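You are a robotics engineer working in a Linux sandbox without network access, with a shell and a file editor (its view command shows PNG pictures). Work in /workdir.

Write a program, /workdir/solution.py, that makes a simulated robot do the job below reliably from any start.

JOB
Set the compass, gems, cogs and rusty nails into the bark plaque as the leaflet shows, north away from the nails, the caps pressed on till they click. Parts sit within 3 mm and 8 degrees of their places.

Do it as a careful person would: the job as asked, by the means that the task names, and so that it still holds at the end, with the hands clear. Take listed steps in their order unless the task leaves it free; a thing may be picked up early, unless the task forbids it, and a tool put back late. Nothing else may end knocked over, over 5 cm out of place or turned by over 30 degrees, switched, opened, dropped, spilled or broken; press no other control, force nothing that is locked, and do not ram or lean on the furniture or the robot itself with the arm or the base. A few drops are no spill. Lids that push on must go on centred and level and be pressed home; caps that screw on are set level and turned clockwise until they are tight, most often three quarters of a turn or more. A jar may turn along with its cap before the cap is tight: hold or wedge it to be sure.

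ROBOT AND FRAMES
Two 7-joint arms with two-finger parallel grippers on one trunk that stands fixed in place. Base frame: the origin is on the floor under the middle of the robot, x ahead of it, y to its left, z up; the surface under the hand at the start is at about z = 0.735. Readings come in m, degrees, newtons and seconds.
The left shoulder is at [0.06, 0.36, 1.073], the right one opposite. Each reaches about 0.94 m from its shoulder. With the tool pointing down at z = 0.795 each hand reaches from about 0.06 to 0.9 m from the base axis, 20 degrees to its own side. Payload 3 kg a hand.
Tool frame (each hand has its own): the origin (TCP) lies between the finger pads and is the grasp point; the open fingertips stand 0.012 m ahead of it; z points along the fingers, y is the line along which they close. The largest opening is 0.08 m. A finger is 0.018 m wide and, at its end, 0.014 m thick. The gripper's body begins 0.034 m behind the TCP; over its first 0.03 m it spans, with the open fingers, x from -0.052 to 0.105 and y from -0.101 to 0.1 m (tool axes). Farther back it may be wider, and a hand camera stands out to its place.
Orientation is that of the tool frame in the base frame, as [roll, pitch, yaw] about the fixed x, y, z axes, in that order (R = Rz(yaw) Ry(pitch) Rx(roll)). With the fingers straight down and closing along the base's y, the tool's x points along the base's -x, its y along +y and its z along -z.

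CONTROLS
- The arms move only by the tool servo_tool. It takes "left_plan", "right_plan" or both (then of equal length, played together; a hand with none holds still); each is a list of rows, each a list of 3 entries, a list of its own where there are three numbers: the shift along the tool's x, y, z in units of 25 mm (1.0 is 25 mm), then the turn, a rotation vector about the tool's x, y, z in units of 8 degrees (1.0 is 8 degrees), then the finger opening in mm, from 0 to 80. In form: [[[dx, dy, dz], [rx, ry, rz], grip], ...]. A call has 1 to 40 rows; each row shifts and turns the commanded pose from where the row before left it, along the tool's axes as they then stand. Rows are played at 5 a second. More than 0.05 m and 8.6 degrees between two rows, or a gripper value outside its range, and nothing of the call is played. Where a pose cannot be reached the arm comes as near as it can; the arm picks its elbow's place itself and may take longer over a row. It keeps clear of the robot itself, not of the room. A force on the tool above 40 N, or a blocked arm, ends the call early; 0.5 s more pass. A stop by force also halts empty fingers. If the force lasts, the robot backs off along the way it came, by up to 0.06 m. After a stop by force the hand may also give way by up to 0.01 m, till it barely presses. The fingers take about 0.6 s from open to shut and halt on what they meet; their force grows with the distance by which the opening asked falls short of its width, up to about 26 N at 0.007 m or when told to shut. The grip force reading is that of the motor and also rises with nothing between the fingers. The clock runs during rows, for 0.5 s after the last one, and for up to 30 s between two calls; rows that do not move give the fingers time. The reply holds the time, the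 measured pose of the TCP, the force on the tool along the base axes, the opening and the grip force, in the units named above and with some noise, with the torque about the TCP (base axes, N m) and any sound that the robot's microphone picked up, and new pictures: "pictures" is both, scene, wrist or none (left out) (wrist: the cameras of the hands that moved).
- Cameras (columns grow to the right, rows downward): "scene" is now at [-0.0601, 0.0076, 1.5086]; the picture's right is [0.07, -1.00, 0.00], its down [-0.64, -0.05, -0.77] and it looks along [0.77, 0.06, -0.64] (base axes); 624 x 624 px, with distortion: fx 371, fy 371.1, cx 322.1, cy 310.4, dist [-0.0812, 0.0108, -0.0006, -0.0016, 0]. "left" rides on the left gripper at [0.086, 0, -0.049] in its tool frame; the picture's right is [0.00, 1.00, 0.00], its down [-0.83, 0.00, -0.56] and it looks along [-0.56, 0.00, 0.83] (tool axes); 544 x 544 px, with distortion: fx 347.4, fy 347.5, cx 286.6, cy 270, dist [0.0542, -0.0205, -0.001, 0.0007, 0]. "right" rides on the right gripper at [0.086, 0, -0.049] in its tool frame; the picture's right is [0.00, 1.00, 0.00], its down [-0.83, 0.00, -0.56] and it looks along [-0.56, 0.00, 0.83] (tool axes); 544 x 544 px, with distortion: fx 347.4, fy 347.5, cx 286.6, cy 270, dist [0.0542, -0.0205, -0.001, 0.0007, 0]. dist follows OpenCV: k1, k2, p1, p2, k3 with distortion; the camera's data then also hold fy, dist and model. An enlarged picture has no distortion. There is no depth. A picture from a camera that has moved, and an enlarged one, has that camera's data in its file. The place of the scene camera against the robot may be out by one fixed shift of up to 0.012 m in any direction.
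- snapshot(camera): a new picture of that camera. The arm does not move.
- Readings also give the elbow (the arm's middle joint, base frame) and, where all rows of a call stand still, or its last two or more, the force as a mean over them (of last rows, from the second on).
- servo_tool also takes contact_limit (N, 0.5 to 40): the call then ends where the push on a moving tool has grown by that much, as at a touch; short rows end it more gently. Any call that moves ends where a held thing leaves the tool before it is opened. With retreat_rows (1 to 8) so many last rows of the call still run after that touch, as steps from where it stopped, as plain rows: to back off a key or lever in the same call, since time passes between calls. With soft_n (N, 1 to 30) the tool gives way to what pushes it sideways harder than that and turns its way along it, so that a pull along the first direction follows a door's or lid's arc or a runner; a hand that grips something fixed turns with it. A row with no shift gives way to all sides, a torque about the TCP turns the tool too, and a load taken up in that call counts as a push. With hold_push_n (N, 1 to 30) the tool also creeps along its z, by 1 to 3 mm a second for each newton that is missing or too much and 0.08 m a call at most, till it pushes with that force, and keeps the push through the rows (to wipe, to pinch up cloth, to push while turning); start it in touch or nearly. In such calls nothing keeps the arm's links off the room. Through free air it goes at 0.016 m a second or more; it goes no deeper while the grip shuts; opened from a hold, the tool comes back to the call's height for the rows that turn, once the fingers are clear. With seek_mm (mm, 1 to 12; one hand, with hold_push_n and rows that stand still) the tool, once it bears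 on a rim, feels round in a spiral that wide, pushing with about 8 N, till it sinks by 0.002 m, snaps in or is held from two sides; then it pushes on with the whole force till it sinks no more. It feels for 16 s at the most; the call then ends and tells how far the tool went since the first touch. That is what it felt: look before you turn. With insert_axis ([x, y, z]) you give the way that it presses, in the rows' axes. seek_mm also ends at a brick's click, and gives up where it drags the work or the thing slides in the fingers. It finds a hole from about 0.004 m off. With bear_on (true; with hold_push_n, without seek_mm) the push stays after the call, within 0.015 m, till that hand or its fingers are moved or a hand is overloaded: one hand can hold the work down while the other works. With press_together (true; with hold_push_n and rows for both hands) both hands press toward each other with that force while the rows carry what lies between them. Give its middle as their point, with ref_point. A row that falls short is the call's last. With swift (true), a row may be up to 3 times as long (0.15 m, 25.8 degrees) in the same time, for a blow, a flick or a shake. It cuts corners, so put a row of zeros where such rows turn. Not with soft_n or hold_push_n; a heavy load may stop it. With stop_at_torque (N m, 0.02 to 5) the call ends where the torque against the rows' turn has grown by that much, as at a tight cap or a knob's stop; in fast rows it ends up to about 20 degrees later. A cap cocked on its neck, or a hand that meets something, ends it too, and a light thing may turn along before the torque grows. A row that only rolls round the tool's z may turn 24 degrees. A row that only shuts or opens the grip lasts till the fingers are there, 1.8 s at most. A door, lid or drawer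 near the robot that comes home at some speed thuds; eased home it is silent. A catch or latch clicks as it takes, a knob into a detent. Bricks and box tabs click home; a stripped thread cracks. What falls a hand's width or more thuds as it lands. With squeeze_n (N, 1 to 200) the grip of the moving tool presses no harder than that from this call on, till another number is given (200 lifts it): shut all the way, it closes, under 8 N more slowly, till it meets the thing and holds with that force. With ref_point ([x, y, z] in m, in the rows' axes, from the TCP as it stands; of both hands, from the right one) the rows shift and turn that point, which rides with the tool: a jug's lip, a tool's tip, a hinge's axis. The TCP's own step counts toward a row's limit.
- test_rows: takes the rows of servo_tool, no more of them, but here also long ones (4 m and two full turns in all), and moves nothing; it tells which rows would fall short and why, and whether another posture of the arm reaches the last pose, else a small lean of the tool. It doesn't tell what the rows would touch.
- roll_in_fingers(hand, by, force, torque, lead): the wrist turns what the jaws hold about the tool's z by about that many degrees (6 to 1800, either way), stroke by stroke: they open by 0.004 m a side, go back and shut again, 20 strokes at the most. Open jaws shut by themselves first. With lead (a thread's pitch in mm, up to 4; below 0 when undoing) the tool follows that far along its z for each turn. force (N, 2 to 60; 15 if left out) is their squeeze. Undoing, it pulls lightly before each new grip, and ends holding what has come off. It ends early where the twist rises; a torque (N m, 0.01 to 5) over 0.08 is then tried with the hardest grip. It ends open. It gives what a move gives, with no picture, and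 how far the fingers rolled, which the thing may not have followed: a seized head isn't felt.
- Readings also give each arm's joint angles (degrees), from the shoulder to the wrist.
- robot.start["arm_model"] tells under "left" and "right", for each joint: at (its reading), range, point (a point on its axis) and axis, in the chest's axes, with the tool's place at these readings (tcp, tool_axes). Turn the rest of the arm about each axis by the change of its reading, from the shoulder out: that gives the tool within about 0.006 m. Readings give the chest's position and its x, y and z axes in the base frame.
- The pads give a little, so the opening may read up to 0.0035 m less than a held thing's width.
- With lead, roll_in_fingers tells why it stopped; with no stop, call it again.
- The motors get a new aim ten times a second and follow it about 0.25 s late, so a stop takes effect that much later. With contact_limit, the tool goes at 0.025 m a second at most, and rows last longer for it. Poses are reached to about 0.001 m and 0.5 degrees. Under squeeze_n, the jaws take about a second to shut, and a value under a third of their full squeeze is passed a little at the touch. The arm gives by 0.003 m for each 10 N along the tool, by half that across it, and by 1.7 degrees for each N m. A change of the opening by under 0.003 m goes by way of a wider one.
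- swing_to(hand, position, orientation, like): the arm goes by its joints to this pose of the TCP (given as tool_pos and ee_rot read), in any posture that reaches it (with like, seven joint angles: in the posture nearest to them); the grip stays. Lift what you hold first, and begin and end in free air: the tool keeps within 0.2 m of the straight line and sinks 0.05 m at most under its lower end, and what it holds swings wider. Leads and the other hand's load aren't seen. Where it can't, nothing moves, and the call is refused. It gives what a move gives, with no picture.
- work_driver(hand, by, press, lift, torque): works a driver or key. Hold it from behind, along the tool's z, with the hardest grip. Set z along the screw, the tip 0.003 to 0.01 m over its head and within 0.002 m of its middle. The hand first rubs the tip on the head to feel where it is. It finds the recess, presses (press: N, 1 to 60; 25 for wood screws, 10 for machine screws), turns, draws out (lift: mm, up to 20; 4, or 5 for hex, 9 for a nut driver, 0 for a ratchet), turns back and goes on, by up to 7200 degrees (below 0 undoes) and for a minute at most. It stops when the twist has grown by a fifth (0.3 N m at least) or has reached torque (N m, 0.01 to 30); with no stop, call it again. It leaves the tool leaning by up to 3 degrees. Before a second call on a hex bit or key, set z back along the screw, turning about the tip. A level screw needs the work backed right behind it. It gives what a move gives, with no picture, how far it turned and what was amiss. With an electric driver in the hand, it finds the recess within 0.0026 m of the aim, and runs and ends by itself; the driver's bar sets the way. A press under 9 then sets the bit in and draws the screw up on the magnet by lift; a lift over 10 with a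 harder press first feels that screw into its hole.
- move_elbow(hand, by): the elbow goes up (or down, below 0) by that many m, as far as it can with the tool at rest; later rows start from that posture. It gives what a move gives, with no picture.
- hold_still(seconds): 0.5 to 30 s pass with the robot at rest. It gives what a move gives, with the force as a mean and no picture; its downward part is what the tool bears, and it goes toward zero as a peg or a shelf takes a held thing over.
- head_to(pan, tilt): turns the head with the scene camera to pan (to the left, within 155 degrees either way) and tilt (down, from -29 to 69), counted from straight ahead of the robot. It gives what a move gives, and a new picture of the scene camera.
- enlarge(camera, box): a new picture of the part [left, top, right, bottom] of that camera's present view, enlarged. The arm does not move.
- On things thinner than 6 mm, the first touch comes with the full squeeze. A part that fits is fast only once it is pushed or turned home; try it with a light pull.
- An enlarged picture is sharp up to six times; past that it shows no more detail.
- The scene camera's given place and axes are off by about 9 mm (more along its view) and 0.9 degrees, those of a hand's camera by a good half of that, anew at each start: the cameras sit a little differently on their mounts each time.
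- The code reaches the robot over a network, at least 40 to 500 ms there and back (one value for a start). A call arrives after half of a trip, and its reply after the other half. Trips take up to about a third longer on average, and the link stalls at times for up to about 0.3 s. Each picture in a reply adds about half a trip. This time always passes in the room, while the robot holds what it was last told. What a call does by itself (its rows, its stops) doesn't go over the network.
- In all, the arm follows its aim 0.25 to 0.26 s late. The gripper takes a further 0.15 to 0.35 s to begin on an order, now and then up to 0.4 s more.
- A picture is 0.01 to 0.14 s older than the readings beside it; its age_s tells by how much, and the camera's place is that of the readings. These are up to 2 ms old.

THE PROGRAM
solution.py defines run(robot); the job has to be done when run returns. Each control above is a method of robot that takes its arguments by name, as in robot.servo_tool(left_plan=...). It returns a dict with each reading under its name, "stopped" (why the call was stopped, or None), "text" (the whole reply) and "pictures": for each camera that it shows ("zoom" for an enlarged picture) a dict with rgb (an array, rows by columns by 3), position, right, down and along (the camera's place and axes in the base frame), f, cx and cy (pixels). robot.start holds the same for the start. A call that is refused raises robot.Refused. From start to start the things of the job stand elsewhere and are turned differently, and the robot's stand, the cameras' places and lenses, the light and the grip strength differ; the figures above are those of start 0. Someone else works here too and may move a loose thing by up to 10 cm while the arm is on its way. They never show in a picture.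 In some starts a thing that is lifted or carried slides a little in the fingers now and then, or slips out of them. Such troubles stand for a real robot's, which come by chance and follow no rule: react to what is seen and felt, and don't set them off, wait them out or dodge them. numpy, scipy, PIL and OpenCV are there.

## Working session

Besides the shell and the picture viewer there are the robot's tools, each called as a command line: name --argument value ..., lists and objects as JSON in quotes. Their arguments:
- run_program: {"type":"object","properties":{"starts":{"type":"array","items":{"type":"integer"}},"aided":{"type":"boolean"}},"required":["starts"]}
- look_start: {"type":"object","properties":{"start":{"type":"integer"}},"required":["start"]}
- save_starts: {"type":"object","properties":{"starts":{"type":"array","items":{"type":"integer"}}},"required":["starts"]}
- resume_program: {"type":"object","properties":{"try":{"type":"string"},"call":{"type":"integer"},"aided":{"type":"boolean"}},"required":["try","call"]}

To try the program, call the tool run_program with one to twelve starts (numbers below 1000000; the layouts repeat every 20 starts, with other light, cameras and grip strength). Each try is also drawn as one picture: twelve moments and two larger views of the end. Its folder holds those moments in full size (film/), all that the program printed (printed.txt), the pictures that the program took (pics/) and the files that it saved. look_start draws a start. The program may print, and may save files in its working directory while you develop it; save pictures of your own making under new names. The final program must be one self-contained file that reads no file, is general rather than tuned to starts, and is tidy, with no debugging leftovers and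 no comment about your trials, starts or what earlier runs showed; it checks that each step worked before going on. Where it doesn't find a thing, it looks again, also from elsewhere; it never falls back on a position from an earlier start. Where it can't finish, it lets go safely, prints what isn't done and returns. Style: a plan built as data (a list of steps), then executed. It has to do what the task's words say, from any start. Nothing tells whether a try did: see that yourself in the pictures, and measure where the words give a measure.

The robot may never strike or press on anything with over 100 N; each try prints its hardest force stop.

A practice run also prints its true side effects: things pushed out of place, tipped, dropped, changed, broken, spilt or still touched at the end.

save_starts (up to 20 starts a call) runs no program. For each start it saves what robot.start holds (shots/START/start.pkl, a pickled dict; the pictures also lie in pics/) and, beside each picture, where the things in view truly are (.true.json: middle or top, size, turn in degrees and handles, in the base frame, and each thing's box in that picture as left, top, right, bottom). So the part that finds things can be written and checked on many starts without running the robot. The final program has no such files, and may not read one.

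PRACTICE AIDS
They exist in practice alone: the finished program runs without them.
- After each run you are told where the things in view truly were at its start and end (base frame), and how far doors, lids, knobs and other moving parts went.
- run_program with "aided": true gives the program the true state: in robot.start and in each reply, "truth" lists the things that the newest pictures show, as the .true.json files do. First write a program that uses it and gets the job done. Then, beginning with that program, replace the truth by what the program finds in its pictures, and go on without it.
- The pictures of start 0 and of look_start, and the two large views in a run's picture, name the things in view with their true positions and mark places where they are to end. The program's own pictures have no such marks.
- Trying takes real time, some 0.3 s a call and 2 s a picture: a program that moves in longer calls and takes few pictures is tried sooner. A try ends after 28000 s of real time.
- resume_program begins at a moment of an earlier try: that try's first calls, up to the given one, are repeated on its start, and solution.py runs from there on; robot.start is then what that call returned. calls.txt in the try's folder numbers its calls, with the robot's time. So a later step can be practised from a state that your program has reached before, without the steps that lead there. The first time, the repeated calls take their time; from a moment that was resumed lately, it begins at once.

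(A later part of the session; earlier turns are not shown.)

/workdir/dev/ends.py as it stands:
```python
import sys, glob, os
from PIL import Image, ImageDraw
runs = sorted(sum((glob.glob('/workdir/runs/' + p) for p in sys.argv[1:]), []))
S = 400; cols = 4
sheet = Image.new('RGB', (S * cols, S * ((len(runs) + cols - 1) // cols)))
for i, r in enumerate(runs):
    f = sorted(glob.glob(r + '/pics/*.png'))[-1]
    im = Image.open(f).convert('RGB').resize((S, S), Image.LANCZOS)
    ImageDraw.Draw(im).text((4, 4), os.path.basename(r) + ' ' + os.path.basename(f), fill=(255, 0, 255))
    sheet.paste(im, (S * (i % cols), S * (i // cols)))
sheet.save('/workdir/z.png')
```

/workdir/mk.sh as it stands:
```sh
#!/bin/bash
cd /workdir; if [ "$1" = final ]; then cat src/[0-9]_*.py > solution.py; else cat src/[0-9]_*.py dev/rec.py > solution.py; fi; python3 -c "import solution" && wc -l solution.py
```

View /workdir/z.png

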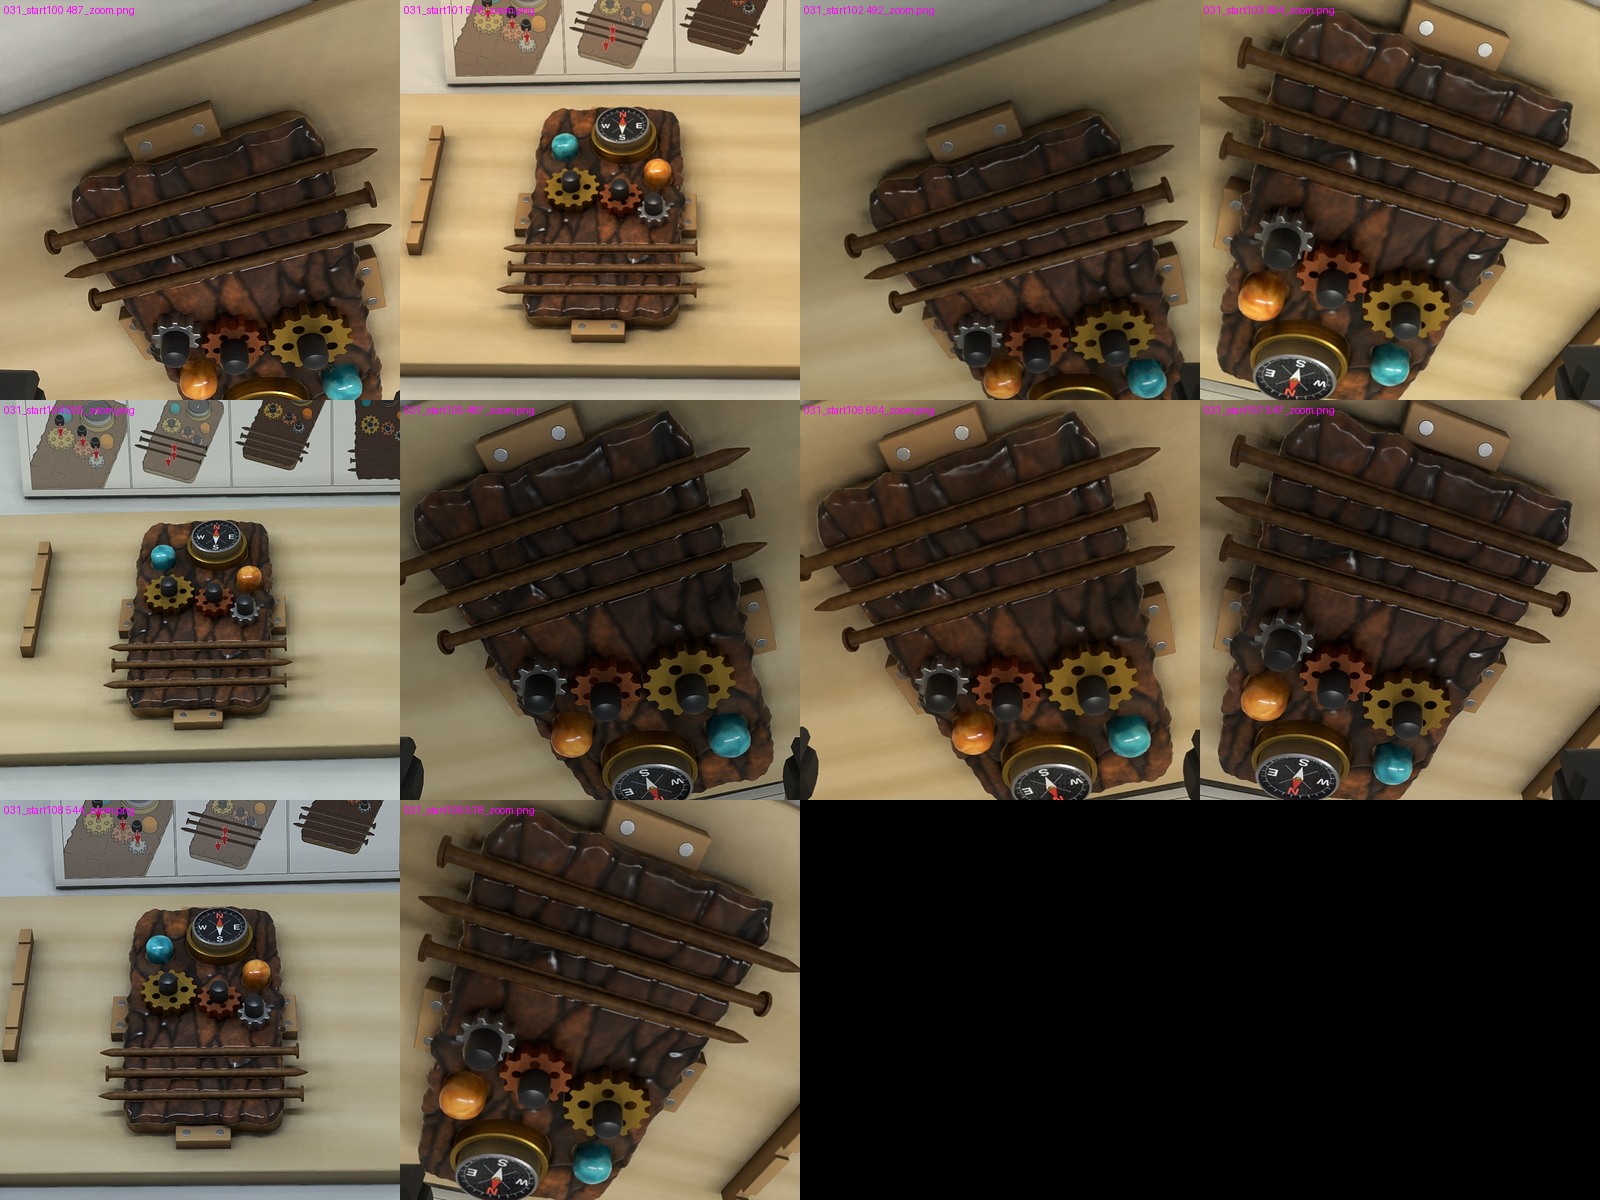

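run_program --starts '[110,111,112,113,114,115,116,117,118,119]'

```text
start 110: the program ran to its end; ended at 665 s after 431 calls; force stops 0; side effects: none; picture: runs/032_start110/film.png
truly, at the start (base frame, m): brass bezel middle [0.748, 0.118, 0.759], turned -179.0 degrees; large compass middle [0.735, -0.231, 0.761], turned -90.0 degrees; teal resin gem middle [0.465, -0.212, 0.744], turned 126.0 degrees; orange resin gem middle [0.559, -0.173, 0.762], turned 174.0 degrees; large brass cog middle [0.618, -0.365, 0.757], turned 34.0 degrees; medium copper cog middle [0.458, -0.072, 0.739], turned 45.0 degrees; small steel cog middle [0.676, -0.192, 0.757], turned -61.0 degrees; long rusty nail middle [0.602, 0.175, 0.768], turned -90.0 degrees; long rusty nail middle [0.65, 0.175, 0.768], turned -90.0 degrees; long rusty nail middle [0.698, 0.175, 0.768], turned -90.0 degrees; black dome cap middle [0.71, 0.056, 0.76], turned -32.0 degrees; black dome cap middle [0.566, 0.107, 0.76], turned -94.0 degrees; black dome cap middle [0.609, 0.29, 0.76], turned 70.0 degrees; bark plaque middle [0.622, -0.025, 0.772], turned -90.0 degrees; blue work t-shirt middle [0.629, 0.501, 0.785], its own corners (two of the hem, then the upper outer ends) [[0.586, 0.403, 0.741], [0.605, 0.435, 0.74], [0.669, 0.405, 0.769], [0.654, 0.405, 0.743]], the middle of its top edge [0.651, 0.56, 0.818], 12% lying open; plaque work board middle [0.627, -0.025, 0.751], turned -90.0 degrees
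truly, at the end (base frame, m): brass bezel middle [0.693, -0.038, 0.776], turned -160.0 degrees; large compass middle [0.693, -0.037, 0.784], turned -89.0 degrees; teal resin gem middle [0.679, 0.01, 0.779], turned 125.0 degrees; orange resin gem middle [0.65, -0.066, 0.779], turned 174.0 degrees; large brass cog middle [0.629, 0.003, 0.779], turned -90.0 degrees; medium copper cog middle [0.621, -0.038, 0.779], turned -90.0 degrees; small steel cog middle [0.604, -0.064, 0.779], turned -91.0 degrees; long rusty nail middle [0.571, -0.024, 0.775], turned 90.0 degrees; long rusty nail middle [0.55, -0.028, 0.775], turned -90.0 degrees; long rusty nail middle [0.529, -0.022, 0.775], turned 90.0 degrees; black dome cap middle [0.604, -0.064, 0.79], turned -32.0 degrees; black dome cap middle [0.62, -0.037, 0.79], turned -76.0 degrees; black dome cap middle [0.629, 0.002, 0.79], turned 70.0 degrees; blue work t-shirt middle [0.629, 0.501, 0.785], its own corners (two of the hem, then the upper outer ends) [[0.586, 0.403, 0.741], [0.605, 0.435, 0.74], [0.669, 0.405, 0.769], [0.654, 0.405, 0.743]], the middle of its top edge [0.651, 0.56, 0.818], 12% lying open; washing basket middle [0.635, 0.505, 0.777], turned 180.0 degrees; folded blue t-shirt middle [0.664, -0.574, 0.764], turned -89.0 degrees
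The plaque is complete.

start 111: the program ran to its end; ended at 748 s after 436 calls; force stops 0; side effects: none; picture: runs/032_start111/film.png
truly, at the start (base frame, m): brass bezel middle [0.676, -0.195, 0.759], turned -22.0 degrees; large compass middle [0.625, -0.095, 0.761], turned -159.0 degrees; teal resin gem middle [0.692, -0.009, 0.762], turned -145.0 degrees; orange resin gem middle [0.448, 0.196, 0.744], turned 65.0 degrees; large brass cog middle [0.444, -0.092, 0.739], turned -4.0 degrees; medium copper cog middle [0.759, -0.024, 0.757], turned -174.0 degrees; small steel cog middle [0.58, -0.225, 0.757], turned 93.0 degrees; long rusty nail middle [0.602, 0.325, 0.768], turned -90.0 degrees; long rusty nail middle [0.65, 0.325, 0.768], turned -90.0 degrees; long rusty nail middle [0.698, 0.325, 0.768], turned -90.0 degrees; black dome cap middle [0.736, 0.392, 0.76], turned 74.0 degrees; black dome cap middle [0.743, 0.275, 0.76], turned 167.0 degrees; black dome cap middle [0.432, 0.344, 0.742], turned -61.0 degrees; bark plaque middle [0.622, 0.125, 0.772], turned -90.0 degrees; folded blue t-shirt middle [0.664, -0.424, 0.764], turned -89.0 degrees; plaque work board middle [0.627, 0.125, 0.751], turned -90.0 degrees
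truly, at the end (base frame, m): brass bezel middle [0.694, 0.112, 0.776], turned -22.0 degrees; large compass middle [0.694, 0.111, 0.784], turned -90.0 degrees; teal resin gem middle [0.679, 0.162, 0.779], turned -145.0 degrees; orange resin gem middle [0.651, 0.083, 0.779], turned 64.0 degrees; large brass cog middle [0.63, 0.153, 0.779], turned -90.0 degrees; medium copper cog middle [0.621, 0.113, 0.779], turned -90.0 degrees; small steel cog middle [0.605, 0.086, 0.779], turned 110.0 degrees; long rusty nail middle [0.552, 0.122, 0.775], turned -90.0 degrees; long rusty nail middle [0.53, 0.127, 0.775], turned 90.0 degrees; long rusty nail middle [0.572, 0.127, 0.775], turned 90.0 degrees; black dome cap middle [0.605, 0.086, 0.79], turned 91.0 degrees; black dome cap middle [0.63, 0.152, 0.79], turned 130.0 degrees; black dome cap middle [0.621, 0.113, 0.79], turned -59.0 degrees; blue work t-shirt middle [0.629, 0.652, 0.785], its own corners (two of the hem, then the upper outer ends) [[0.586, 0.553, 0.741], [0.604, 0.585, 0.74], [0.669, 0.555, 0.769], [0.654, 0.555, 0.743]], the middle of its top edge [0.65, 0.71, 0.818], 12% lying open; folded blue t-shirt middle [0.664, -0.424, 0.764], turned -89.0 degrees; washing basket middle [0.635, 0.655, 0.777], turned -180.0 degrees
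The plaque is complete.

start 112: the program ran to its end; ended at 981 s after 521 calls; force stops 0; side effects: none; picture: runs/032_start112/film.png
truly, at the start (base frame, m): brass bezel middle [0.713, -0.115, 0.759], turned 104.0 degrees; large compass middle [0.679, -0.264, 0.761], turned 47.0 degrees; teal resin gem middle [0.769, -0.23, 0.762], turned -165.0 degrees; orange resin gem middle [0.693, -0.204, 0.762], turned 125.0 degrees; large brass cog middle [0.637, -0.079, 0.757], turned 110.0 degrees; medium copper cog middle [0.519, -0.219, 0.757], turned -102.0 degrees; small steel cog middle [0.443, -0.083, 0.739], turned -89.0 degrees; long rusty nail middle [0.602, 0.225, 0.768], turned -90.0 degrees; long rusty nail middle [0.65, 0.225, 0.768], turned -90.0 degrees; long rusty nail middle [0.698, 0.225, 0.768], turned -90.0 degrees; black dome cap middle [0.447, -0.138, 0.742], turned 103.0 degrees; black dome cap middle [0.495, 0.123, 0.76], turned 0.0 degrees; bark plaque middle [0.622, 0.025, 0.772], turned -90.0 degrees; folded blue t-shirt middle [0.664, -0.524, 0.764], turned -89.0 degrees; plaque work board middle [0.627, 0.025, 0.751], turned -90.0 degrees; folded blue t-shirt middle [0.681, -0.519, 0.744], turned -91.0 degrees
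truly, at the end (base frame, m): brass bezel middle [0.693, 0.013, 0.776], turned 108.0 degrees; large compass middle [0.693, 0.013, 0.784], turned -90.0 degrees; teal resin gem middle [0.68, 0.061, 0.779], turned -171.0 degrees; orange resin gem middle [0.65, -0.016, 0.779], turned 126.0 degrees; large brass cog middle [0.63, 0.052, 0.779], turned -90.0 degrees; medium copper cog middle [0.621, 0.013, 0.779], turned -90.0 degrees; small steel cog middle [0.605, -0.014, 0.779], turned -170.0 degrees; long rusty nail middle [0.572, 0.027, 0.775], turned 90.0 degrees; long rusty nail middle [0.551, 0.022, 0.775], turned -90.0 degrees; long rusty nail middle [0.53, 0.028, 0.775], turned 90.0 degrees; black dome cap middle [0.621, 0.013, 0.79], turned 122.0 degrees; black dome cap middle [0.63, 0.052, 0.79], turned 0.0 degrees; black dome cap middle [0.605, -0.014, 0.79], turned 146.0 degrees; blue work t-shirt middle [0.629, 0.552, 0.785], its own corners (two of the hem, then the upper outer ends) [[0.586, 0.453, 0.741], [0.604, 0.485, 0.74], [0.669, 0.455, 0.769], [0.654, 0.455, 0.743]], the middle of its top edge [0.65, 0.61, 0.818], 12% lying open; washing basket middle [0.635, 0.555, 0.777], turned -180.0 degrees; folded blue t-shirt middle [0.664, -0.524, 0.764], turned -89.0 degrees
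teal gem into its pocket: the right arm stopped in row 8 (right hand): the held thing left the tool; the commanded pose is now the measured one
The plaque is complete.

start 113: the program ran to its end; ended at 794 s after 441 calls; force stops 0; side effects: none; picture: runs/032_start113/film.png
truly, at the start (base frame, m): brass bezel middle [0.624, -0.062, 0.759], turned 16.0 degrees; large compass middle [0.664, -0.212, 0.761], turned 157.0 degrees; teal resin gem middle [0.488, -0.162, 0.762], turned -117.0 degrees; orange resin gem middle [0.766, 0.007, 0.762], turned -172.0 degrees; large brass cog middle [0.626, 0.177, 0.757], turned -105.0 degrees; medium copper cog middle [0.509, -0.219, 0.757], turned 6.0 degrees; small steel cog middle [0.725, -0.043, 0.757], turned 15.0 degrees; long rusty nail middle [0.602, 0.275, 0.768], turned -90.0 degrees; long rusty nail middle [0.65, 0.275, 0.768], turned -90.0 degrees; long rusty nail middle [0.698, 0.275, 0.768], turned -90.0 degrees; black dome cap middle [0.74, 0.353, 0.76], turned 121.0 degrees; black dome cap middle [0.767, 0.134, 0.76], turned 43.0 degrees; black dome cap middle [0.763, 0.228, 0.76], turned -105.0 degrees; bark plaque middle [0.622, 0.075, 0.772], turned -90.0 degrees; plaque work board middle [0.627, 0.075, 0.751], turned -90.0 degrees; folded blue t-shirt middle [0.664, -0.474, 0.764], turned -89.0 degrees
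truly, at the end (base frame, m): brass bezel middle [0.693, 0.063, 0.776], turned 15.0 degrees; large compass middle [0.693, 0.063, 0.784], turned -90.0 degrees; teal resin gem middle [0.68, 0.113, 0.779], turned -118.0 degrees; orange resin gem middle [0.649, 0.035, 0.779], turned -171.0 degrees; large brass cog middle [0.629, 0.103, 0.779], turned -90.0 degrees; medium copper cog middle [0.62, 0.064, 0.779], turned -90.0 degrees; small steel cog middle [0.604, 0.037, 0.779], turned -10.0 degrees; long rusty nail middle [0.551, 0.072, 0.775], turned -90.0 degrees; long rusty nail middle [0.572, 0.078, 0.775], turned 90.0 degrees; long rusty nail middle [0.53, 0.079, 0.775], turned 90.0 degrees; black dome cap middle [0.63, 0.103, 0.79], turned 119.0 degrees; black dome cap middle [0.605, 0.037, 0.79], turned -15.0 degrees; black dome cap middle [0.621, 0.064, 0.79], turned -141.0 degrees; blue work t-shirt middle [0.629, 0.602, 0.785], its own corners (two of the hem, then the upper outer ends) [[0.586, 0.503, 0.741], [0.604, 0.535, 0.74], [0.669, 0.505, 0.769], [0.654, 0.505, 0.743]], the middle of its top edge [0.65, 0.66, 0.818], 12% lying open; folded blue t-shirt middle [0.664, -0.474, 0.764], turned -89.0 degrees; washing basket middle [0.635, 0.605, 0.777], turned -180.0 degrees
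The plaque is complete.

start 114: the program ran to its end; ended at 740 s after 445 calls; force stops 0; side effects: none; picture: runs/032_start114/film.png
truly, at the start (base frame, m): brass bezel middle [0.744, -0.07, 0.759], turned 136.0 degrees; large compass middle [0.657, -0.268, 0.761], turned -88.0 degrees; teal resin gem middle [0.605, -0.289, 0.762], turned 3.0 degrees; orange resin gem middle [0.622, -0.069, 0.762], turned -13.0 degrees; large brass cog middle [0.499, 0.254, 0.757], turned -1.0 degrees; medium copper cog middle [0.518, -0.184, 0.757], turned -45.0 degrees; small steel cog middle [0.667, -0.218, 0.757], turned 17.0 degrees; long rusty nail middle [0.602, 0.275, 0.768], turned -90.0 degrees; long rusty nail middle [0.65, 0.275, 0.768], turned -90.0 degrees; long rusty nail middle [0.698, 0.275, 0.768], turned -90.0 degrees; black dome cap middle [0.729, 0.322, 0.76], turned -77.0 degrees; black dome cap middle [0.458, 0.327, 0.742], turned -56.0 degrees; black dome cap middle [0.759, 0.093, 0.76], turned -93.0 degrees; bark plaque middle [0.622, 0.075, 0.772], turned -90.0 degrees; plaque work board middle [0.627, 0.075, 0.751], turned -90.0 degrees; blue work t-shirt middle [0.629, 0.601, 0.785], its own corners (two of the hem, then the upper outer ends) [[0.586, 0.503, 0.741], [0.605, 0.535, 0.74], [0.669, 0.505, 0.769], [0.654, 0.505, 0.743]], the middle of its top edge [0.651, 0.66, 0.818], 12% lying open
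truly, at the end (base frame, m): brass bezel middle [0.693, 0.063, 0.776], turned 135.0 degrees; large compass middle [0.693, 0.063, 0.784], turned -90.0 degrees; teal resin gem middle [0.679, 0.112, 0.779], turned 4.0 degrees; orange resin gem middle [0.649, 0.033, 0.779], turned -12.0 degrees; large brass cog middle [0.629, 0.103, 0.779], turned -90.0 degrees; medium copper cog middle [0.621, 0.063, 0.779], turned -90.0 degrees; small steel cog middle [0.604, 0.036, 0.779], turned 30.0 degrees; long rusty nail middle [0.55, 0.072, 0.775], turned -90.0 degrees; long rusty nail middle [0.571, 0.078, 0.775], turned 90.0 degrees; long rusty nail middle [0.529, 0.078, 0.775], turned 90.0 degrees; black dome cap middle [0.604, 0.037, 0.79], turned -149.0 degrees; black dome cap middle [0.629, 0.103, 0.79], turned -57.0 degrees; black dome cap middle [0.62, 0.064, 0.79], turned -92.0 degrees; blue work t-shirt middle [0.629, 0.601, 0.785], its own corners (two of the hem, then the upper outer ends) [[0.586, 0.503, 0.741], [0.605, 0.535, 0.74], [0.669, 0.505, 0.769], [0.654, 0.505, 0.743]], the middle of its top edge [0.651, 0.66, 0.818], 12% lying open; folded blue t-shirt middle [0.664, -0.474, 0.764], turned -89.0 degrees; washing basket middle [0.635, 0.605, 0.777], turned 180.0 degrees
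large cog onto its pin: the large cog is no longer where it was
The plaque is complete.

start 115: the program ran to its end; ended at 833 s after 548 calls; force stops 0; side effects: none; picture: runs/032_start115/film.png
truly, at the start (base frame, m): brass bezel middle [0.521, 0.256, 0.756], turned 123.0 degrees; large compass middle [0.74, -0.08, 0.761], turned -159.0 degrees; teal resin gem middle [0.852, 0.131, 0.746], turned 95.0 degrees; orange resin gem middle [0.496, 0.083, 0.744], turned -84.0 degrees; large brass cog middle [0.648, -0.225, 0.757], turned 127.0 degrees; medium copper cog middle [0.588, 0.002, 0.757], turned -82.0 degrees; small steel cog middle [0.625, -0.137, 0.757], turned 111.0 degrees; long rusty nail middle [0.652, 0.325, 0.768], turned -90.0 degrees; long rusty nail middle [0.7, 0.325, 0.768], turned -90.0 degrees; long rusty nail middle [0.748, 0.325, 0.768], turned -90.0 degrees; black dome cap middle [0.497, 0.008, 0.742], turned -135.0 degrees; black dome cap middle [0.64, 0.43, 0.76], turned -105.0 degrees; black dome cap middle [0.77, 0.219, 0.76], turned -165.0 degrees; bark plaque middle [0.672, 0.125, 0.772], turned -90.0 degrees; plaque work board middle [0.677, 0.125, 0.751], turned -90.0 degrees; blue work t-shirt middle [0.679, 0.652, 0.785], its own corners (two of the hem, then the upper outer ends) [[0.636, 0.553, 0.741], [0.654, 0.585, 0.74], [0.719, 0.555, 0.769], [0.704, 0.555, 0.743]], the middle of its top edge [0.7, 0.71, 0.818], 12% lying open
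truly, at the end (base frame, m): brass bezel middle [0.745, 0.112, 0.776], turned 103.0 degrees; large compass middle [0.745, 0.112, 0.784], turned -88.0 degrees; teal resin gem middle [0.731, 0.161, 0.779], turned 79.0 degrees; orange resin gem middle [0.7, 0.084, 0.779], turned -84.0 degrees; large brass cog middle [0.681, 0.152, 0.779], turned -90.0 degrees; medium copper cog middle [0.672, 0.113, 0.779], turned -90.0 degrees; small steel cog middle [0.656, 0.086, 0.779], turned 70.0 degrees; long rusty nail middle [0.581, 0.128, 0.775], turned 90.0 degrees; long rusty nail middle [0.602, 0.121, 0.775], turned -90.0 degrees; long rusty nail middle [0.623, 0.127, 0.775], turned 90.0 degrees; black dome cap middle [0.656, 0.086, 0.79], turned -134.0 degrees; black dome cap middle [0.681, 0.152, 0.79], turned -105.0 degrees; black dome cap middle [0.672, 0.113, 0.79], turned -165.0 degrees; blue work t-shirt middle [0.679, 0.652, 0.785], its own corners (two of the hem, then the upper outer ends) [[0.636, 0.553, 0.741], [0.654, 0.585, 0.74], [0.719, 0.555, 0.769], [0.704, 0.555, 0.743]], the middle of its top edge [0.7, 0.71, 0.818], 12% lying open; folded blue t-shirt middle [0.714, -0.424, 0.764], turned -89.0 degrees; washing basket middle [0.685, 0.655, 0.777], turned -180.0 degrees
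bezel into its pocket: the left arm stopped in row 11 (left hand): the held thing left the tool; the commanded pose is now the measured one
nail into the north groove: the left arm stopped in row 20 (left hand): the held thing left the tool; the commanded pose is now the measured one
The plaque is complete.

start 116: the program ran to its end; ended at 955 s after 565 calls; force stops 0; side effects: none; picture: runs/032_start116/film.png
truly, at the start (base frame, m): brass bezel middle [0.605, -0.147, 0.759], turned 55.0 degrees; large compass middle [0.655, -0.231, 0.761], turned -157.0 degrees; teal resin gem middle [0.487, 0.105, 0.744], turned -58.0 degrees; orange resin gem middle [0.8, -0.128, 0.762], turned 131.0 degrees; large brass cog middle [0.648, -0.299, 0.757], turned -164.0 degrees; medium copper cog middle [0.703, -0.385, 0.757], turned 92.0 degrees; small steel cog middle [0.798, -0.221, 0.757], turned -62.0 degrees; long rusty nail middle [0.652, 0.175, 0.768], turned -90.0 degrees; long rusty nail middle [0.7, 0.175, 0.768], turned -90.0 degrees; long rusty nail middle [0.748, 0.175, 0.768], turned -90.0 degrees; black dome cap middle [0.618, 0.108, 0.76], turned 46.0 degrees; black dome cap middle [0.52, 0.155, 0.742], turned -90.0 degrees; black dome cap middle [0.491, 0.058, 0.742], turned 119.0 degrees; blue work t-shirt middle [0.679, 0.501, 0.785], its own corners (two of the hem, then the upper outer ends) [[0.636, 0.403, 0.741], [0.655, 0.435, 0.74], [0.719, 0.405, 0.769], [0.704, 0.405, 0.743]], the middle of its top edge [0.701, 0.56, 0.818], 12% lying open; bark plaque middle [0.672, -0.025, 0.772], turned -90.0 degrees; washing basket middle [0.685, 0.505, 0.777], turned 180.0 degrees
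truly, at the end (base frame, m): brass bezel middle [0.743, -0.038, 0.776], turned 55.0 degrees; large compass middle [0.743, -0.038, 0.784], turned -90.0 degrees; teal resin gem middle [0.729, 0.012, 0.779], turned -57.0 degrees; orange resin gem middle [0.7, -0.067, 0.779], turned 131.0 degrees; large brass cog middle [0.679, 0.002, 0.779], turned -90.0 degrees; medium copper cog middle [0.67, -0.038, 0.779], turned -90.0 degrees; small steel cog middle [0.655, -0.064, 0.779], turned -50.0 degrees; long rusty nail middle [0.6, -0.028, 0.775], turned -90.0 degrees; long rusty nail middle [0.58, -0.023, 0.775], turned 90.0 degrees; long rusty nail middle [0.621, -0.023, 0.775], turned 90.0 degrees; black dome cap middle [0.671, -0.037, 0.79], turned 46.0 degrees; black dome cap middle [0.68, 0.002, 0.79], turned -107.0 degrees; black dome cap middle [0.655, -0.064, 0.79], turned 119.0 degrees; blue work t-shirt middle [0.679, 0.501, 0.785], its own corners (two of the hem, then the upper outer ends) [[0.636, 0.403, 0.741], [0.655, 0.435, 0.74], [0.719, 0.405, 0.769], [0.704, 0.405, 0.743]], the middle of its top edge [0.701, 0.56, 0.818], 12% lying open; washing basket middle [0.685, 0.505, 0.777], turned 180.0 degrees; folded blue t-shirt middle [0.714, -0.574, 0.764], turned -89.0 degrees
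nail into the south groove: the left arm stopped in row 2 (left hand): the held thing left the tool; the commanded pose is now the measured one
The plaque is complete.

start 117: the program ran to its end; ended at 1112 s after 633 calls; force stops 0; side effects: none; picture: runs/032_start117/film.png
truly, at the start (base frame, m): brass bezel middle [0.542, -0.072, 0.741], turned -126.0 degrees; large compass middle [0.806, -0.09, 0.761], turned 118.0 degrees; teal resin gem middle [0.868, -0.201, 0.762], turned 19.0 degrees; orange resin gem middle [0.515, 0.009, 0.746], turned 104.0 degrees; large brass cog middle [0.774, -0.29, 0.757], turned 94.0 degrees; medium copper cog middle [0.675, -0.246, 0.757], turned 90.0 degrees; small steel cog middle [0.611, -0.243, 0.757], turned 73.0 degrees; long rusty nail middle [0.702, 0.225, 0.768], turned -90.0 degrees; long rusty nail middle [0.75, 0.225, 0.768], turned -90.0 degrees; long rusty nail middle [0.798, 0.225, 0.768], turned -90.0 degrees; black dome cap middle [0.828, 0.235, 0.76], turned 114.0 degrees; black dome cap middle [0.616, 0.329, 0.76], turned -17.0 degrees; black dome cap middle [0.689, 0.333, 0.76], turned -37.0 degrees; bark plaque middle [0.722, 0.025, 0.772], turned -90.0 degrees; plaque work board middle [0.727, 0.025, 0.751], turned -90.0 degrees; blue work t-shirt middle [0.729, 0.551, 0.785], its own corners (two of the hem, then the upper outer ends) [[0.686, 0.453, 0.741], [0.705, 0.485, 0.74], [0.769, 0.455, 0.769], [0.754, 0.455, 0.743]], the middle of its top edge [0.751, 0.61, 0.818], 12% lying open
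truly, at the end (base frame, m): brass bezel middle [0.793, 0.012, 0.776], turned 123.0 degrees; large compass middle [0.793, 0.012, 0.784], turned -87.0 degrees; teal resin gem middle [0.78, 0.062, 0.779], turned 57.0 degrees; orange resin gem middle [0.749, -0.017, 0.779], turned 129.0 degrees; large brass cog middle [0.73, 0.052, 0.779], turned -90.0 degrees; medium copper cog middle [0.721, 0.013, 0.779], turned -90.0 degrees; small steel cog middle [0.704, -0.014, 0.779], turned 70.0 degrees; long rusty nail middle [0.629, 0.027, 0.775], turned 90.0 degrees; long rusty nail middle [0.65, 0.022, 0.775], turned -90.0 degrees; long rusty nail middle [0.671, 0.028, 0.775], turned 90.0 degrees; black dome cap middle [0.705, -0.014, 0.79], turned 60.0 degrees; black dome cap middle [0.721, 0.013, 0.79], turned -53.0 degrees; black dome cap middle [0.729, 0.053, 0.79], turned -38.0 degrees; blue work t-shirt middle [0.729, 0.551, 0.785], its own corners (two of the hem, then the upper outer ends) [[0.686, 0.453, 0.741], [0.705, 0.485, 0.74], [0.769, 0.455, 0.769], [0.754, 0.455, 0.743]], the middle of its top edge [0.751, 0.61, 0.818], 12% lying open; washing basket middle [0.735, 0.555, 0.777], turned 180.0 degrees; folded blue t-shirt middle [0.764, -0.524, 0.764], turned -89.0 degrees
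compass into the bezel: the right arm stopped in row 4 (right hand): the held thing left the tool; the commanded pose is now the measured one
large cog onto its pin: the large cog is no longer where it was
large cog onto its pin: the right arm stopped in row 20 (right hand): the held thing left the tool; the commanded pose is now the measured one
The plaque is complete.

start 118: the program ran to its end; ended at 673 s after 432 calls; force stops 0; side effects: none; picture: runs/032_start118/film.png
truly, at the start (base frame, m): brass bezel middle [0.587, -0.099, 0.759], turned 147.0 degrees; large compass middle [0.804, -0.105, 0.761], turned -174.0 degrees; teal resin gem middle [0.81, 0.167, 0.762], turned -42.0 degrees; orange resin gem middle [0.626, -0.253, 0.762], turned 110.0 degrees; large brass cog middle [0.737, -0.241, 0.757], turned -175.0 degrees; medium copper cog middle [0.55, 0.008, 0.739], turned 146.0 degrees; small steel cog middle [0.554, -0.166, 0.739], turned -61.0 degrees; long rusty nail middle [0.702, 0.275, 0.768], turned -90.0 degrees; long rusty nail middle [0.75, 0.275, 0.768], turned -90.0 degrees; long rusty nail middle [0.798, 0.275, 0.768], turned -90.0 degrees; black dome cap middle [0.855, 0.253, 0.76], turned -41.0 degrees; black dome cap middle [0.672, 0.316, 0.76], turned -16.0 degrees; black dome cap middle [0.585, 0.149, 0.76], turned -24.0 degrees; bark plaque middle [0.722, 0.075, 0.772], turned -90.0 degrees; plaque work board middle [0.727, 0.075, 0.751], turned -90.0 degrees; folded blue t-shirt middle [0.764, -0.474, 0.764], turned -89.0 degrees
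truly, at the end (base frame, m): brass bezel middle [0.794, 0.063, 0.776], turned 147.0 degrees; large compass middle [0.794, 0.062, 0.784], turned -93.0 degrees; teal resin gem middle [0.78, 0.112, 0.779], turned -43.0 degrees; orange resin gem middle [0.75, 0.034, 0.779], turned 110.0 degrees; large brass cog middle [0.73, 0.102, 0.779], turned -90.0 degrees; medium copper cog middle [0.721, 0.063, 0.779], turned -90.0 degrees; small steel cog middle [0.704, 0.036, 0.779], turned -10.0 degrees; long rusty nail middle [0.672, 0.078, 0.775], turned 90.0 degrees; long rusty nail middle [0.63, 0.077, 0.775], turned 90.0 degrees; long rusty nail middle [0.651, 0.072, 0.775], turned -90.0 degrees; black dome cap middle [0.705, 0.036, 0.79], turned -112.0 degrees; black dome cap middle [0.73, 0.103, 0.79], turned -15.0 degrees; black dome cap middle [0.721, 0.063, 0.79], turned -23.0 degrees; blue work t-shirt middle [0.729, 0.602, 0.785], its own corners (two of the hem, then the upper outer ends) [[0.686, 0.503, 0.741], [0.704, 0.535, 0.74], [0.769, 0.505, 0.769], [0.754, 0.505, 0.743]], the middle of its top edge [0.75, 0.66, 0.818], 12% lying open; washing basket middle [0.735, 0.605, 0.777], turned -180.0 degrees; folded blue t-shirt middle [0.764, -0.474, 0.764], turned -89.0 degrees
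The plaque is complete.

start 119: the program ran to its end; ended at 783 s after 502 calls; force stops 0; side effects: none; picture: runs/032_start119/film.png
truly, at the start (base frame, m): brass bezel middle [0.432, -0.015, 0.741], turned 106.0 degrees; large compass middle [0.605, -0.05, 0.761], turned -29.0 degrees; teal resin gem middle [0.573, -0.18, 0.762], turned -109.0 degrees; orange resin gem middle [0.58, -0.232, 0.762], turned 83.0 degrees; large brass cog middle [0.478, 0.263, 0.757], turned 35.0 degrees; medium copper cog middle [0.679, 0.024, 0.757], turned -178.0 degrees; small steel cog middle [0.626, -0.21, 0.757], turned 32.0 degrees; long rusty nail middle [0.602, 0.325, 0.768], turned -90.0 degrees; long rusty nail middle [0.65, 0.325, 0.768], turned -90.0 degrees; long rusty nail middle [0.698, 0.325, 0.768], turned -90.0 degrees; black dome cap middle [0.48, 0.319, 0.76], turned 68.0 degrees; black dome cap middle [0.525, 0.409, 0.76], turned -149.0 degrees; black dome cap middle [0.766, 0.332, 0.76], turned -101.0 degrees; bark plaque middle [0.622, 0.125, 0.772], turned -90.0 degrees; plaque work board middle [0.627, 0.125, 0.751], turned -90.0 degrees; folded blue t-shirt middle [0.664, -0.424, 0.764], turned -89.0 degrees
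truly, at the end (base frame, m): brass bezel middle [0.694, 0.113, 0.776], turned 124.0 degrees; large compass middle [0.693, 0.113, 0.784], turned -92.0 degrees; teal resin gem middle [0.679, 0.161, 0.779], turned -102.0 degrees; orange resin gem middle [0.651, 0.083, 0.779], turned 83.0 degrees; large brass cog middle [0.63, 0.152, 0.779], turned -90.0 degrees; medium copper cog middle [0.621, 0.113, 0.779], turned -90.0 degrees; small steel cog middle [0.605, 0.086, 0.779], turned -10.0 degrees; long rusty nail middle [0.572, 0.128, 0.775], turned 90.0 degrees; long rusty nail middle [0.53, 0.128, 0.775], turned 90.0 degrees; long rusty nail middle [0.552, 0.122, 0.775], turned -90.0 degrees; black dome cap middle [0.621, 0.113, 0.79], turned 50.0 degrees; black dome cap middle [0.63, 0.152, 0.79], turned -158.0 degrees; black dome cap middle [0.605, 0.086, 0.79], turned -111.0 degrees; blue work t-shirt middle [0.629, 0.651, 0.785], its own corners (two of the hem, then the upper outer ends) [[0.586, 0.553, 0.741], [0.605, 0.585, 0.74], [0.669, 0.555, 0.769], [0.654, 0.555, 0.743]], the middle of its top edge [0.651, 0.71, 0.818], 12% lying open; folded blue t-shirt middle [0.664, -0.424, 0.764], turned -89.0 degrees; washing basket middle [0.635, 0.655, 0.777], turned 180.0 degrees
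The plaque is complete.
```

```bash
cd /workdir && cp solution.py final_v1.py && python3 dev/ends.py '032_*'
```

```text
(no output)
```

View /workdir/z.png

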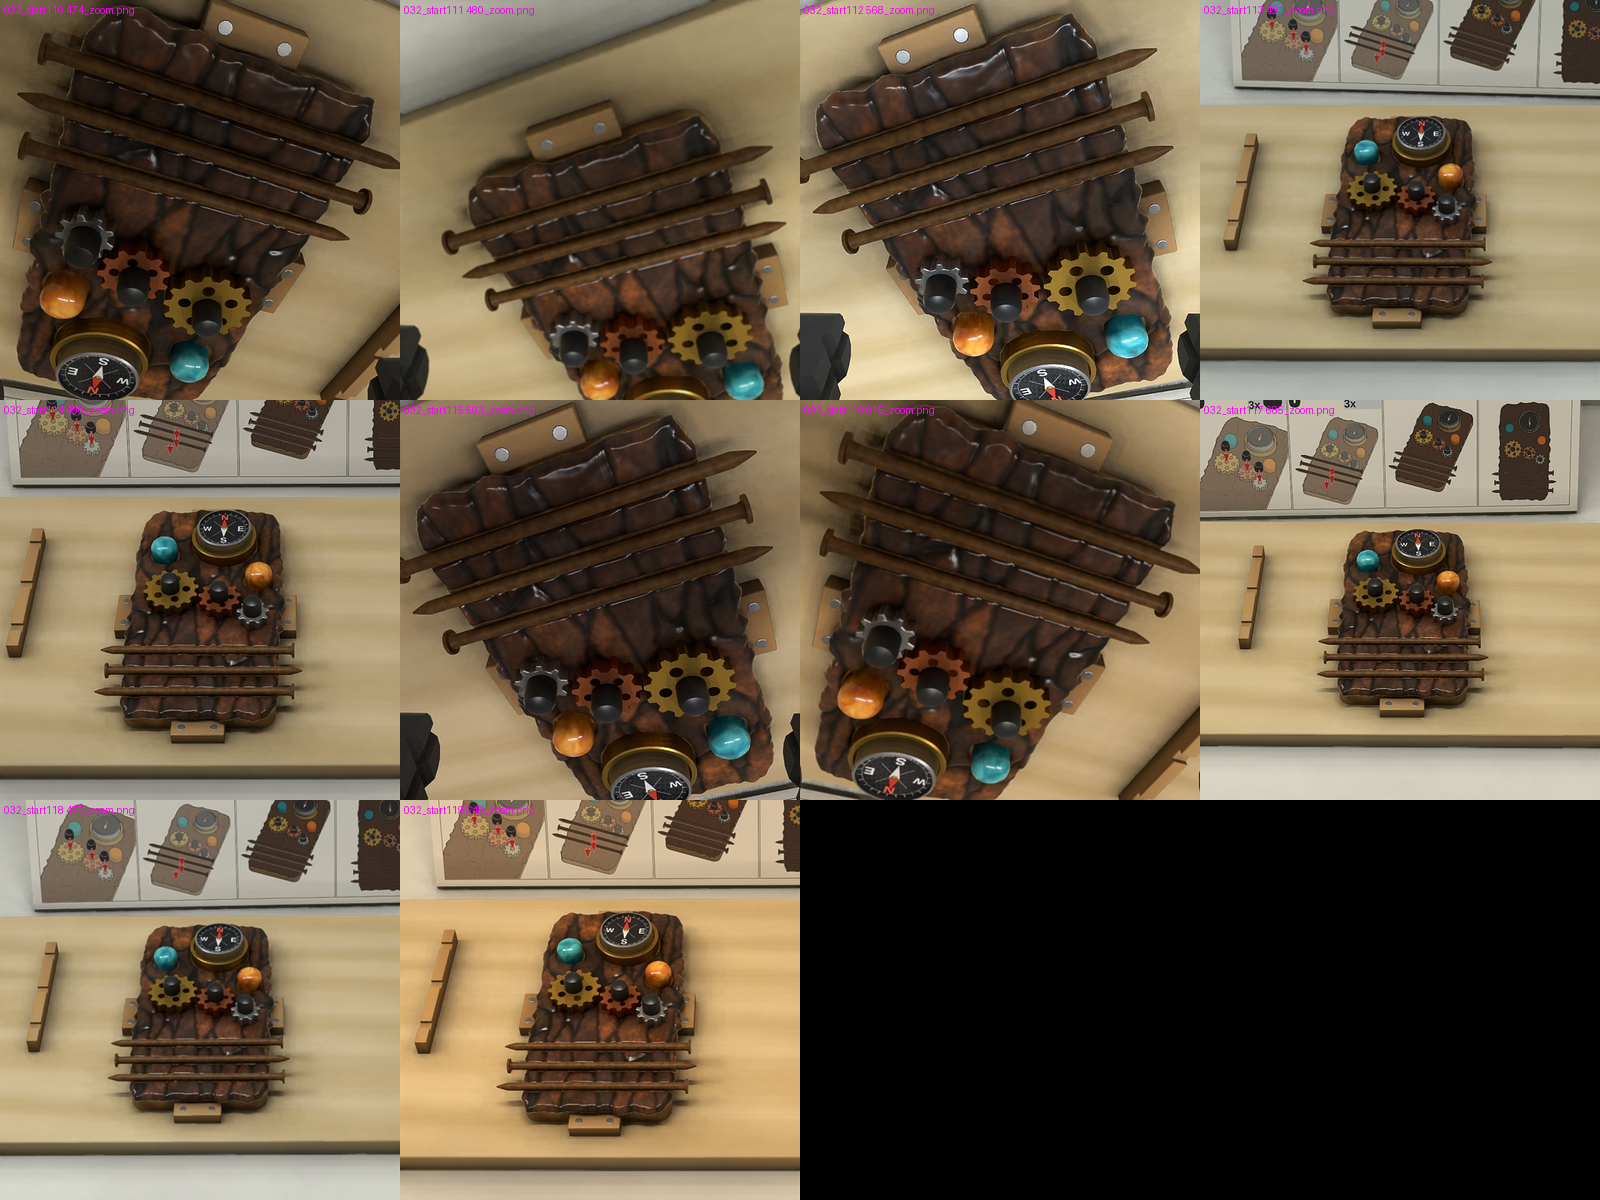

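```bash
cd /workdir && ./mk.sh && cat dev/rec.py dev/anom.py
```

```text
1943 solution.py


# ======== DEV RECORDER
import pickle as _pk, time as _time, traceback as _tb, os as _os, sys as _sys
_LOG = {'views': [], 'calls': [], 'notes': []}
_F = [None]
np.set_printoptions(suppress=True, linewidth=200, precision=1)
def _p(*a):
    if _F[0] is None: _F[0] = open('trace.txt', 'w')
    print(*a, file=_F[0], flush=True)
class _Rec:
    def __init__(s, r): s._r = r; s.start = r.start; s.Refused = r.Refused; s.nz = 0; s.n = 0; s.truth = r.start.get('truth'); s.t = 0
    def __getattr__(s, n):
        f = getattr(s._r, n)
        def g(**k):
            s.n += 1
            d = f(**k)
            if d.get('truth') is not None: s.truth = d['truth']
            s.t = d.get('time_s', s.t)
            if n == 'enlarge': s.nz += 1
            ex = [l for l in d['text'].split('\n') if not l.startswith(('left_', 'right_', 'left j', 'right j', 'time', 'chest', 'head', 'every row', 'stops so far')) and 'times; it has' not in l]
            side = 'left' if 'left_plan' in k or k.get('hand') == 'left' else 'right'
            if n in ('servo_tool', 'swing_to'):
                _p('   .', s.t, side[0], n[:2], len(k.get(side + '_plan', [])), {a: b for a, b in k.items() if 'plan' not in a}, d[side + '_tool_pos'], d[side + '_ee_rot'], 'w', d[side + '_gripper_width'], 'F', d[side + '_ft_force'], 'q', [round(q) for q in d[side + '_joint angles']], *ex)
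            elif ex: _p('   .', n, *[e[:260] for e in ex])
            return d
        return g
_pic0 = Camera.picture
def _pic(self, points):
    p = _pic0(self, points)
    _LOG['views'].append(dict(i=self.robot.nz - 1, cam=self.name, carrier=self.carrier, mount=self.mount, plaque=self.plaque, gain=self.gain, f=p['f'], cx=p['cx'], cy=p['cy'], truth=self.robot.truth, tag=_TAG[0], t=self.robot.t, middle=np.mean(points, 0), by=[f.name for f in _tb.extract_stack()[-6:-1]]))
    return p
Camera.picture = _pic
_TAG = ['']

_NAMES={'bezel':BEZEL,'compass':COMPASS,'teal':TEAL_GEM,'orange':ORANGE_GEM,'large brass':LARGE_COG,'copper':MEDIUM_COG,'small steel':SMALL_COG,'dome cap':CAP,'nail':NAIL}
_TP=[None]
def _kind_of(n):
    for k,v in _NAMES.items():
        if k in n: return v
def _desc(p):
    if p is None: return 'None'
    r=_TAG[1]; s=f"{p.kind.name} {p.middle*1000} T{p.tilt:.0f} yaw{np.degrees(np.arctan2(p.pose[1,0],p.pose[0,0])) if p.kind is not NAIL else np.degrees(np.arctan2(p.pose[1,2],p.pose[0,2])):.0f} s{p.score:.2f}"
    for t in r.truth or []:
        if t['name']=='bark plaque' and _TP[0] is None: _TP[0]=np.array([*t['centre'][:2],0.775])
    if _TP[0] is not None:
        c=[(np.linalg.norm(np.array(t['centre'])-_TP[0]-p.middle),i,t) for i,t in enumerate(r.truth or []) if 'centre' in t and _kind_of(t['name']) is p.kind]
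        if c:
            t=min(c)[2]; s+=f" | err {(p.middle-np.array(t['centre'])+_TP[0])*1000} T{t.get('tilt')} yaw{t.get('yaw',t.get('turn'))}"
    return s
def _hook(cls,name,before=None,after=None):
    f=getattr(cls,name) if isinstance(cls,type) else cls[name]
    def g(*a,**k):
        t0=_time.process_time()
        if before: _p(f'> {name}',before(*a,**k))
        try: r=f(*a,**k)
        except Exception as e: _p(f'! {name}',e if isinstance(e,Setback) else _tb.format_exc()); raise
        if after: _p(f'< {name}',after(r,*a,**k),f'[{_time.process_time()-t0:.1f}s z{_TAG[1].nz-1}]')
        return r
    if isinstance(cls,type): setattr(cls,name,g)
    else: cls[name]=g
def _gd(g): return f"{g.arm.side} {g.arm.coordinates(g.tool)*[1000,1000,1000,1,1,1]} style {tuple(map(float,g.style))} open {g.opening*1000:.0f}"
_hook(Worker,'attempt',lambda s,st,h:f'======== {st.name} #{h} t={_TAG[1].t} call={_TAG[1].n}')
_hook(Worker,'choose',None,lambda r,*a:(_gd(r[0])+f' direct={r[1]}') if r else 'NONE')
_hook(Worker,'shove',lambda s,p:'',lambda r,s,p:_desc(p))
_hook(Worker,'put_down',lambda s:'')
_hook(Worker,'let_go',lambda s:'')
_hook(Worker,'review',lambda s:'=========')
_hook(Worker,'insert',lambda s,st,t:str(s.arm.coordinates(t)*[1000,1000,1000,1,1,1]),lambda r,s,st,t:str(s.arm.coordinates(s.arm.at)*[1000,1000,1000,1,1,1]))
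_hook(globals(),'survey',None,lambda r,*a:''.join('\n      '+_desc(p) for p in r))
_hook(globals(),'held_fit',None,lambda r,k,pose,tool,v:_desc(r)+f' moved {(inverse(tool)@r.pose-inverse(tool)@pose)[:3,3]*1000} {twist_angle(r.pose,pose):.1f}deg')
_hook(globals(),'seated_fit',None,lambda r,k,st,v:_desc(r)+f' off {(r.pose-st)[:3,3]*1000} ok={in_seat(r,st)}')
_hook(globals(),'plaque_drift',None,lambda r,*a:None if r is None else f'{r[:2,3]*1000} {np.degrees(r[1,0]):.2f}')
_ins0=Worker.inspect
_id0=identify
def _ins(self,guess,seat):
    global identify
    def idf(*a,**k):
        t0=_time.process_time();r=_id0(*a,**k);_p('  id',_desc(r),f'[{_time.process_time()-t0:.1f}s z{_TAG[1].nz-1}]');return r
    identify=idf
    try: return _ins0(self,guess,seat)
    finally: identify=_id0
Worker.inspect=_ins
_play0=Arm.play
def _play(self,poses,**k):
    r=_play0(self,poses,**k);_LOG['calls'].append((self.side,len(poses),k,r,self.at,self.aim));return r
Arm.play=_play
_run0 = run
def run(robot):
    r = _Rec(robot); _LOG['robot'] = None; _TAG.append(r)
    try: _run0(r)
    except Exception: print(_tb.format_exc()); _p(_tb.format_exc())
    _pk.dump(_LOG, open('log.pkl', 'wb'))
    _p('END t', r.t, 'cpu', _time.process_time(), 'zooms', r.nz)
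import sys,glob,re
import numpy as np
def vec(s): return np.array(s.split(),float)
for r in sorted(glob.glob(f'/workdir/runs/{sys.argv[1]}')):
    L=open(r+'/trace.txt').read().split('\n');print('==',r.split('/')[-1],L[-2]);head=None
    for l in L:
        show=False
        if l.startswith('> attempt'):
            head=l[19:]; show='#0' not in l
            if show: print(' ',head);head=None
            continue
        if l.startswith('! attempt') or 'passed its limit' in l or 'Traceback' in l or 'fall short' in l or 'blocked' in l: show=True
        if l.startswith('< choose') and ('False' in l or 'NONE' in l or float(re.search(r'\[([\d.]+)s',l)[1])>8): show=True
        if l.startswith(('  id','< held_fit')):
            s=float(re.search(r' s(-?\d\.\d\d)',l)[1]);e=re.search(r'err \[([^]]*)\]',l)
            show=s<.5 or e is None or np.linalg.norm(vec(e[1]))>2.3
            if m:=re.search(r'moved \[([^]]*)\] ([\d.]+)',l): show|=np.linalg.norm(vec(m[1]))>1.3 or float(m[2])>4
        if l.startswith('< seated_fit') and 'nail' not in l: show=float(re.search(r' s(-?\d\.\d\d)',l)[1])<.3 or 'False' in l
        if 'seek_mm' in l: l='   SEEK '+l[l.index(']',l.index(' q ['))+1:];show=True
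        if show:
            if head: print(' ',head);head=None
            print('    ',re.sub(r' +',' ',re.sub(r' q \[[^]]*\]','',l))[:190])
```

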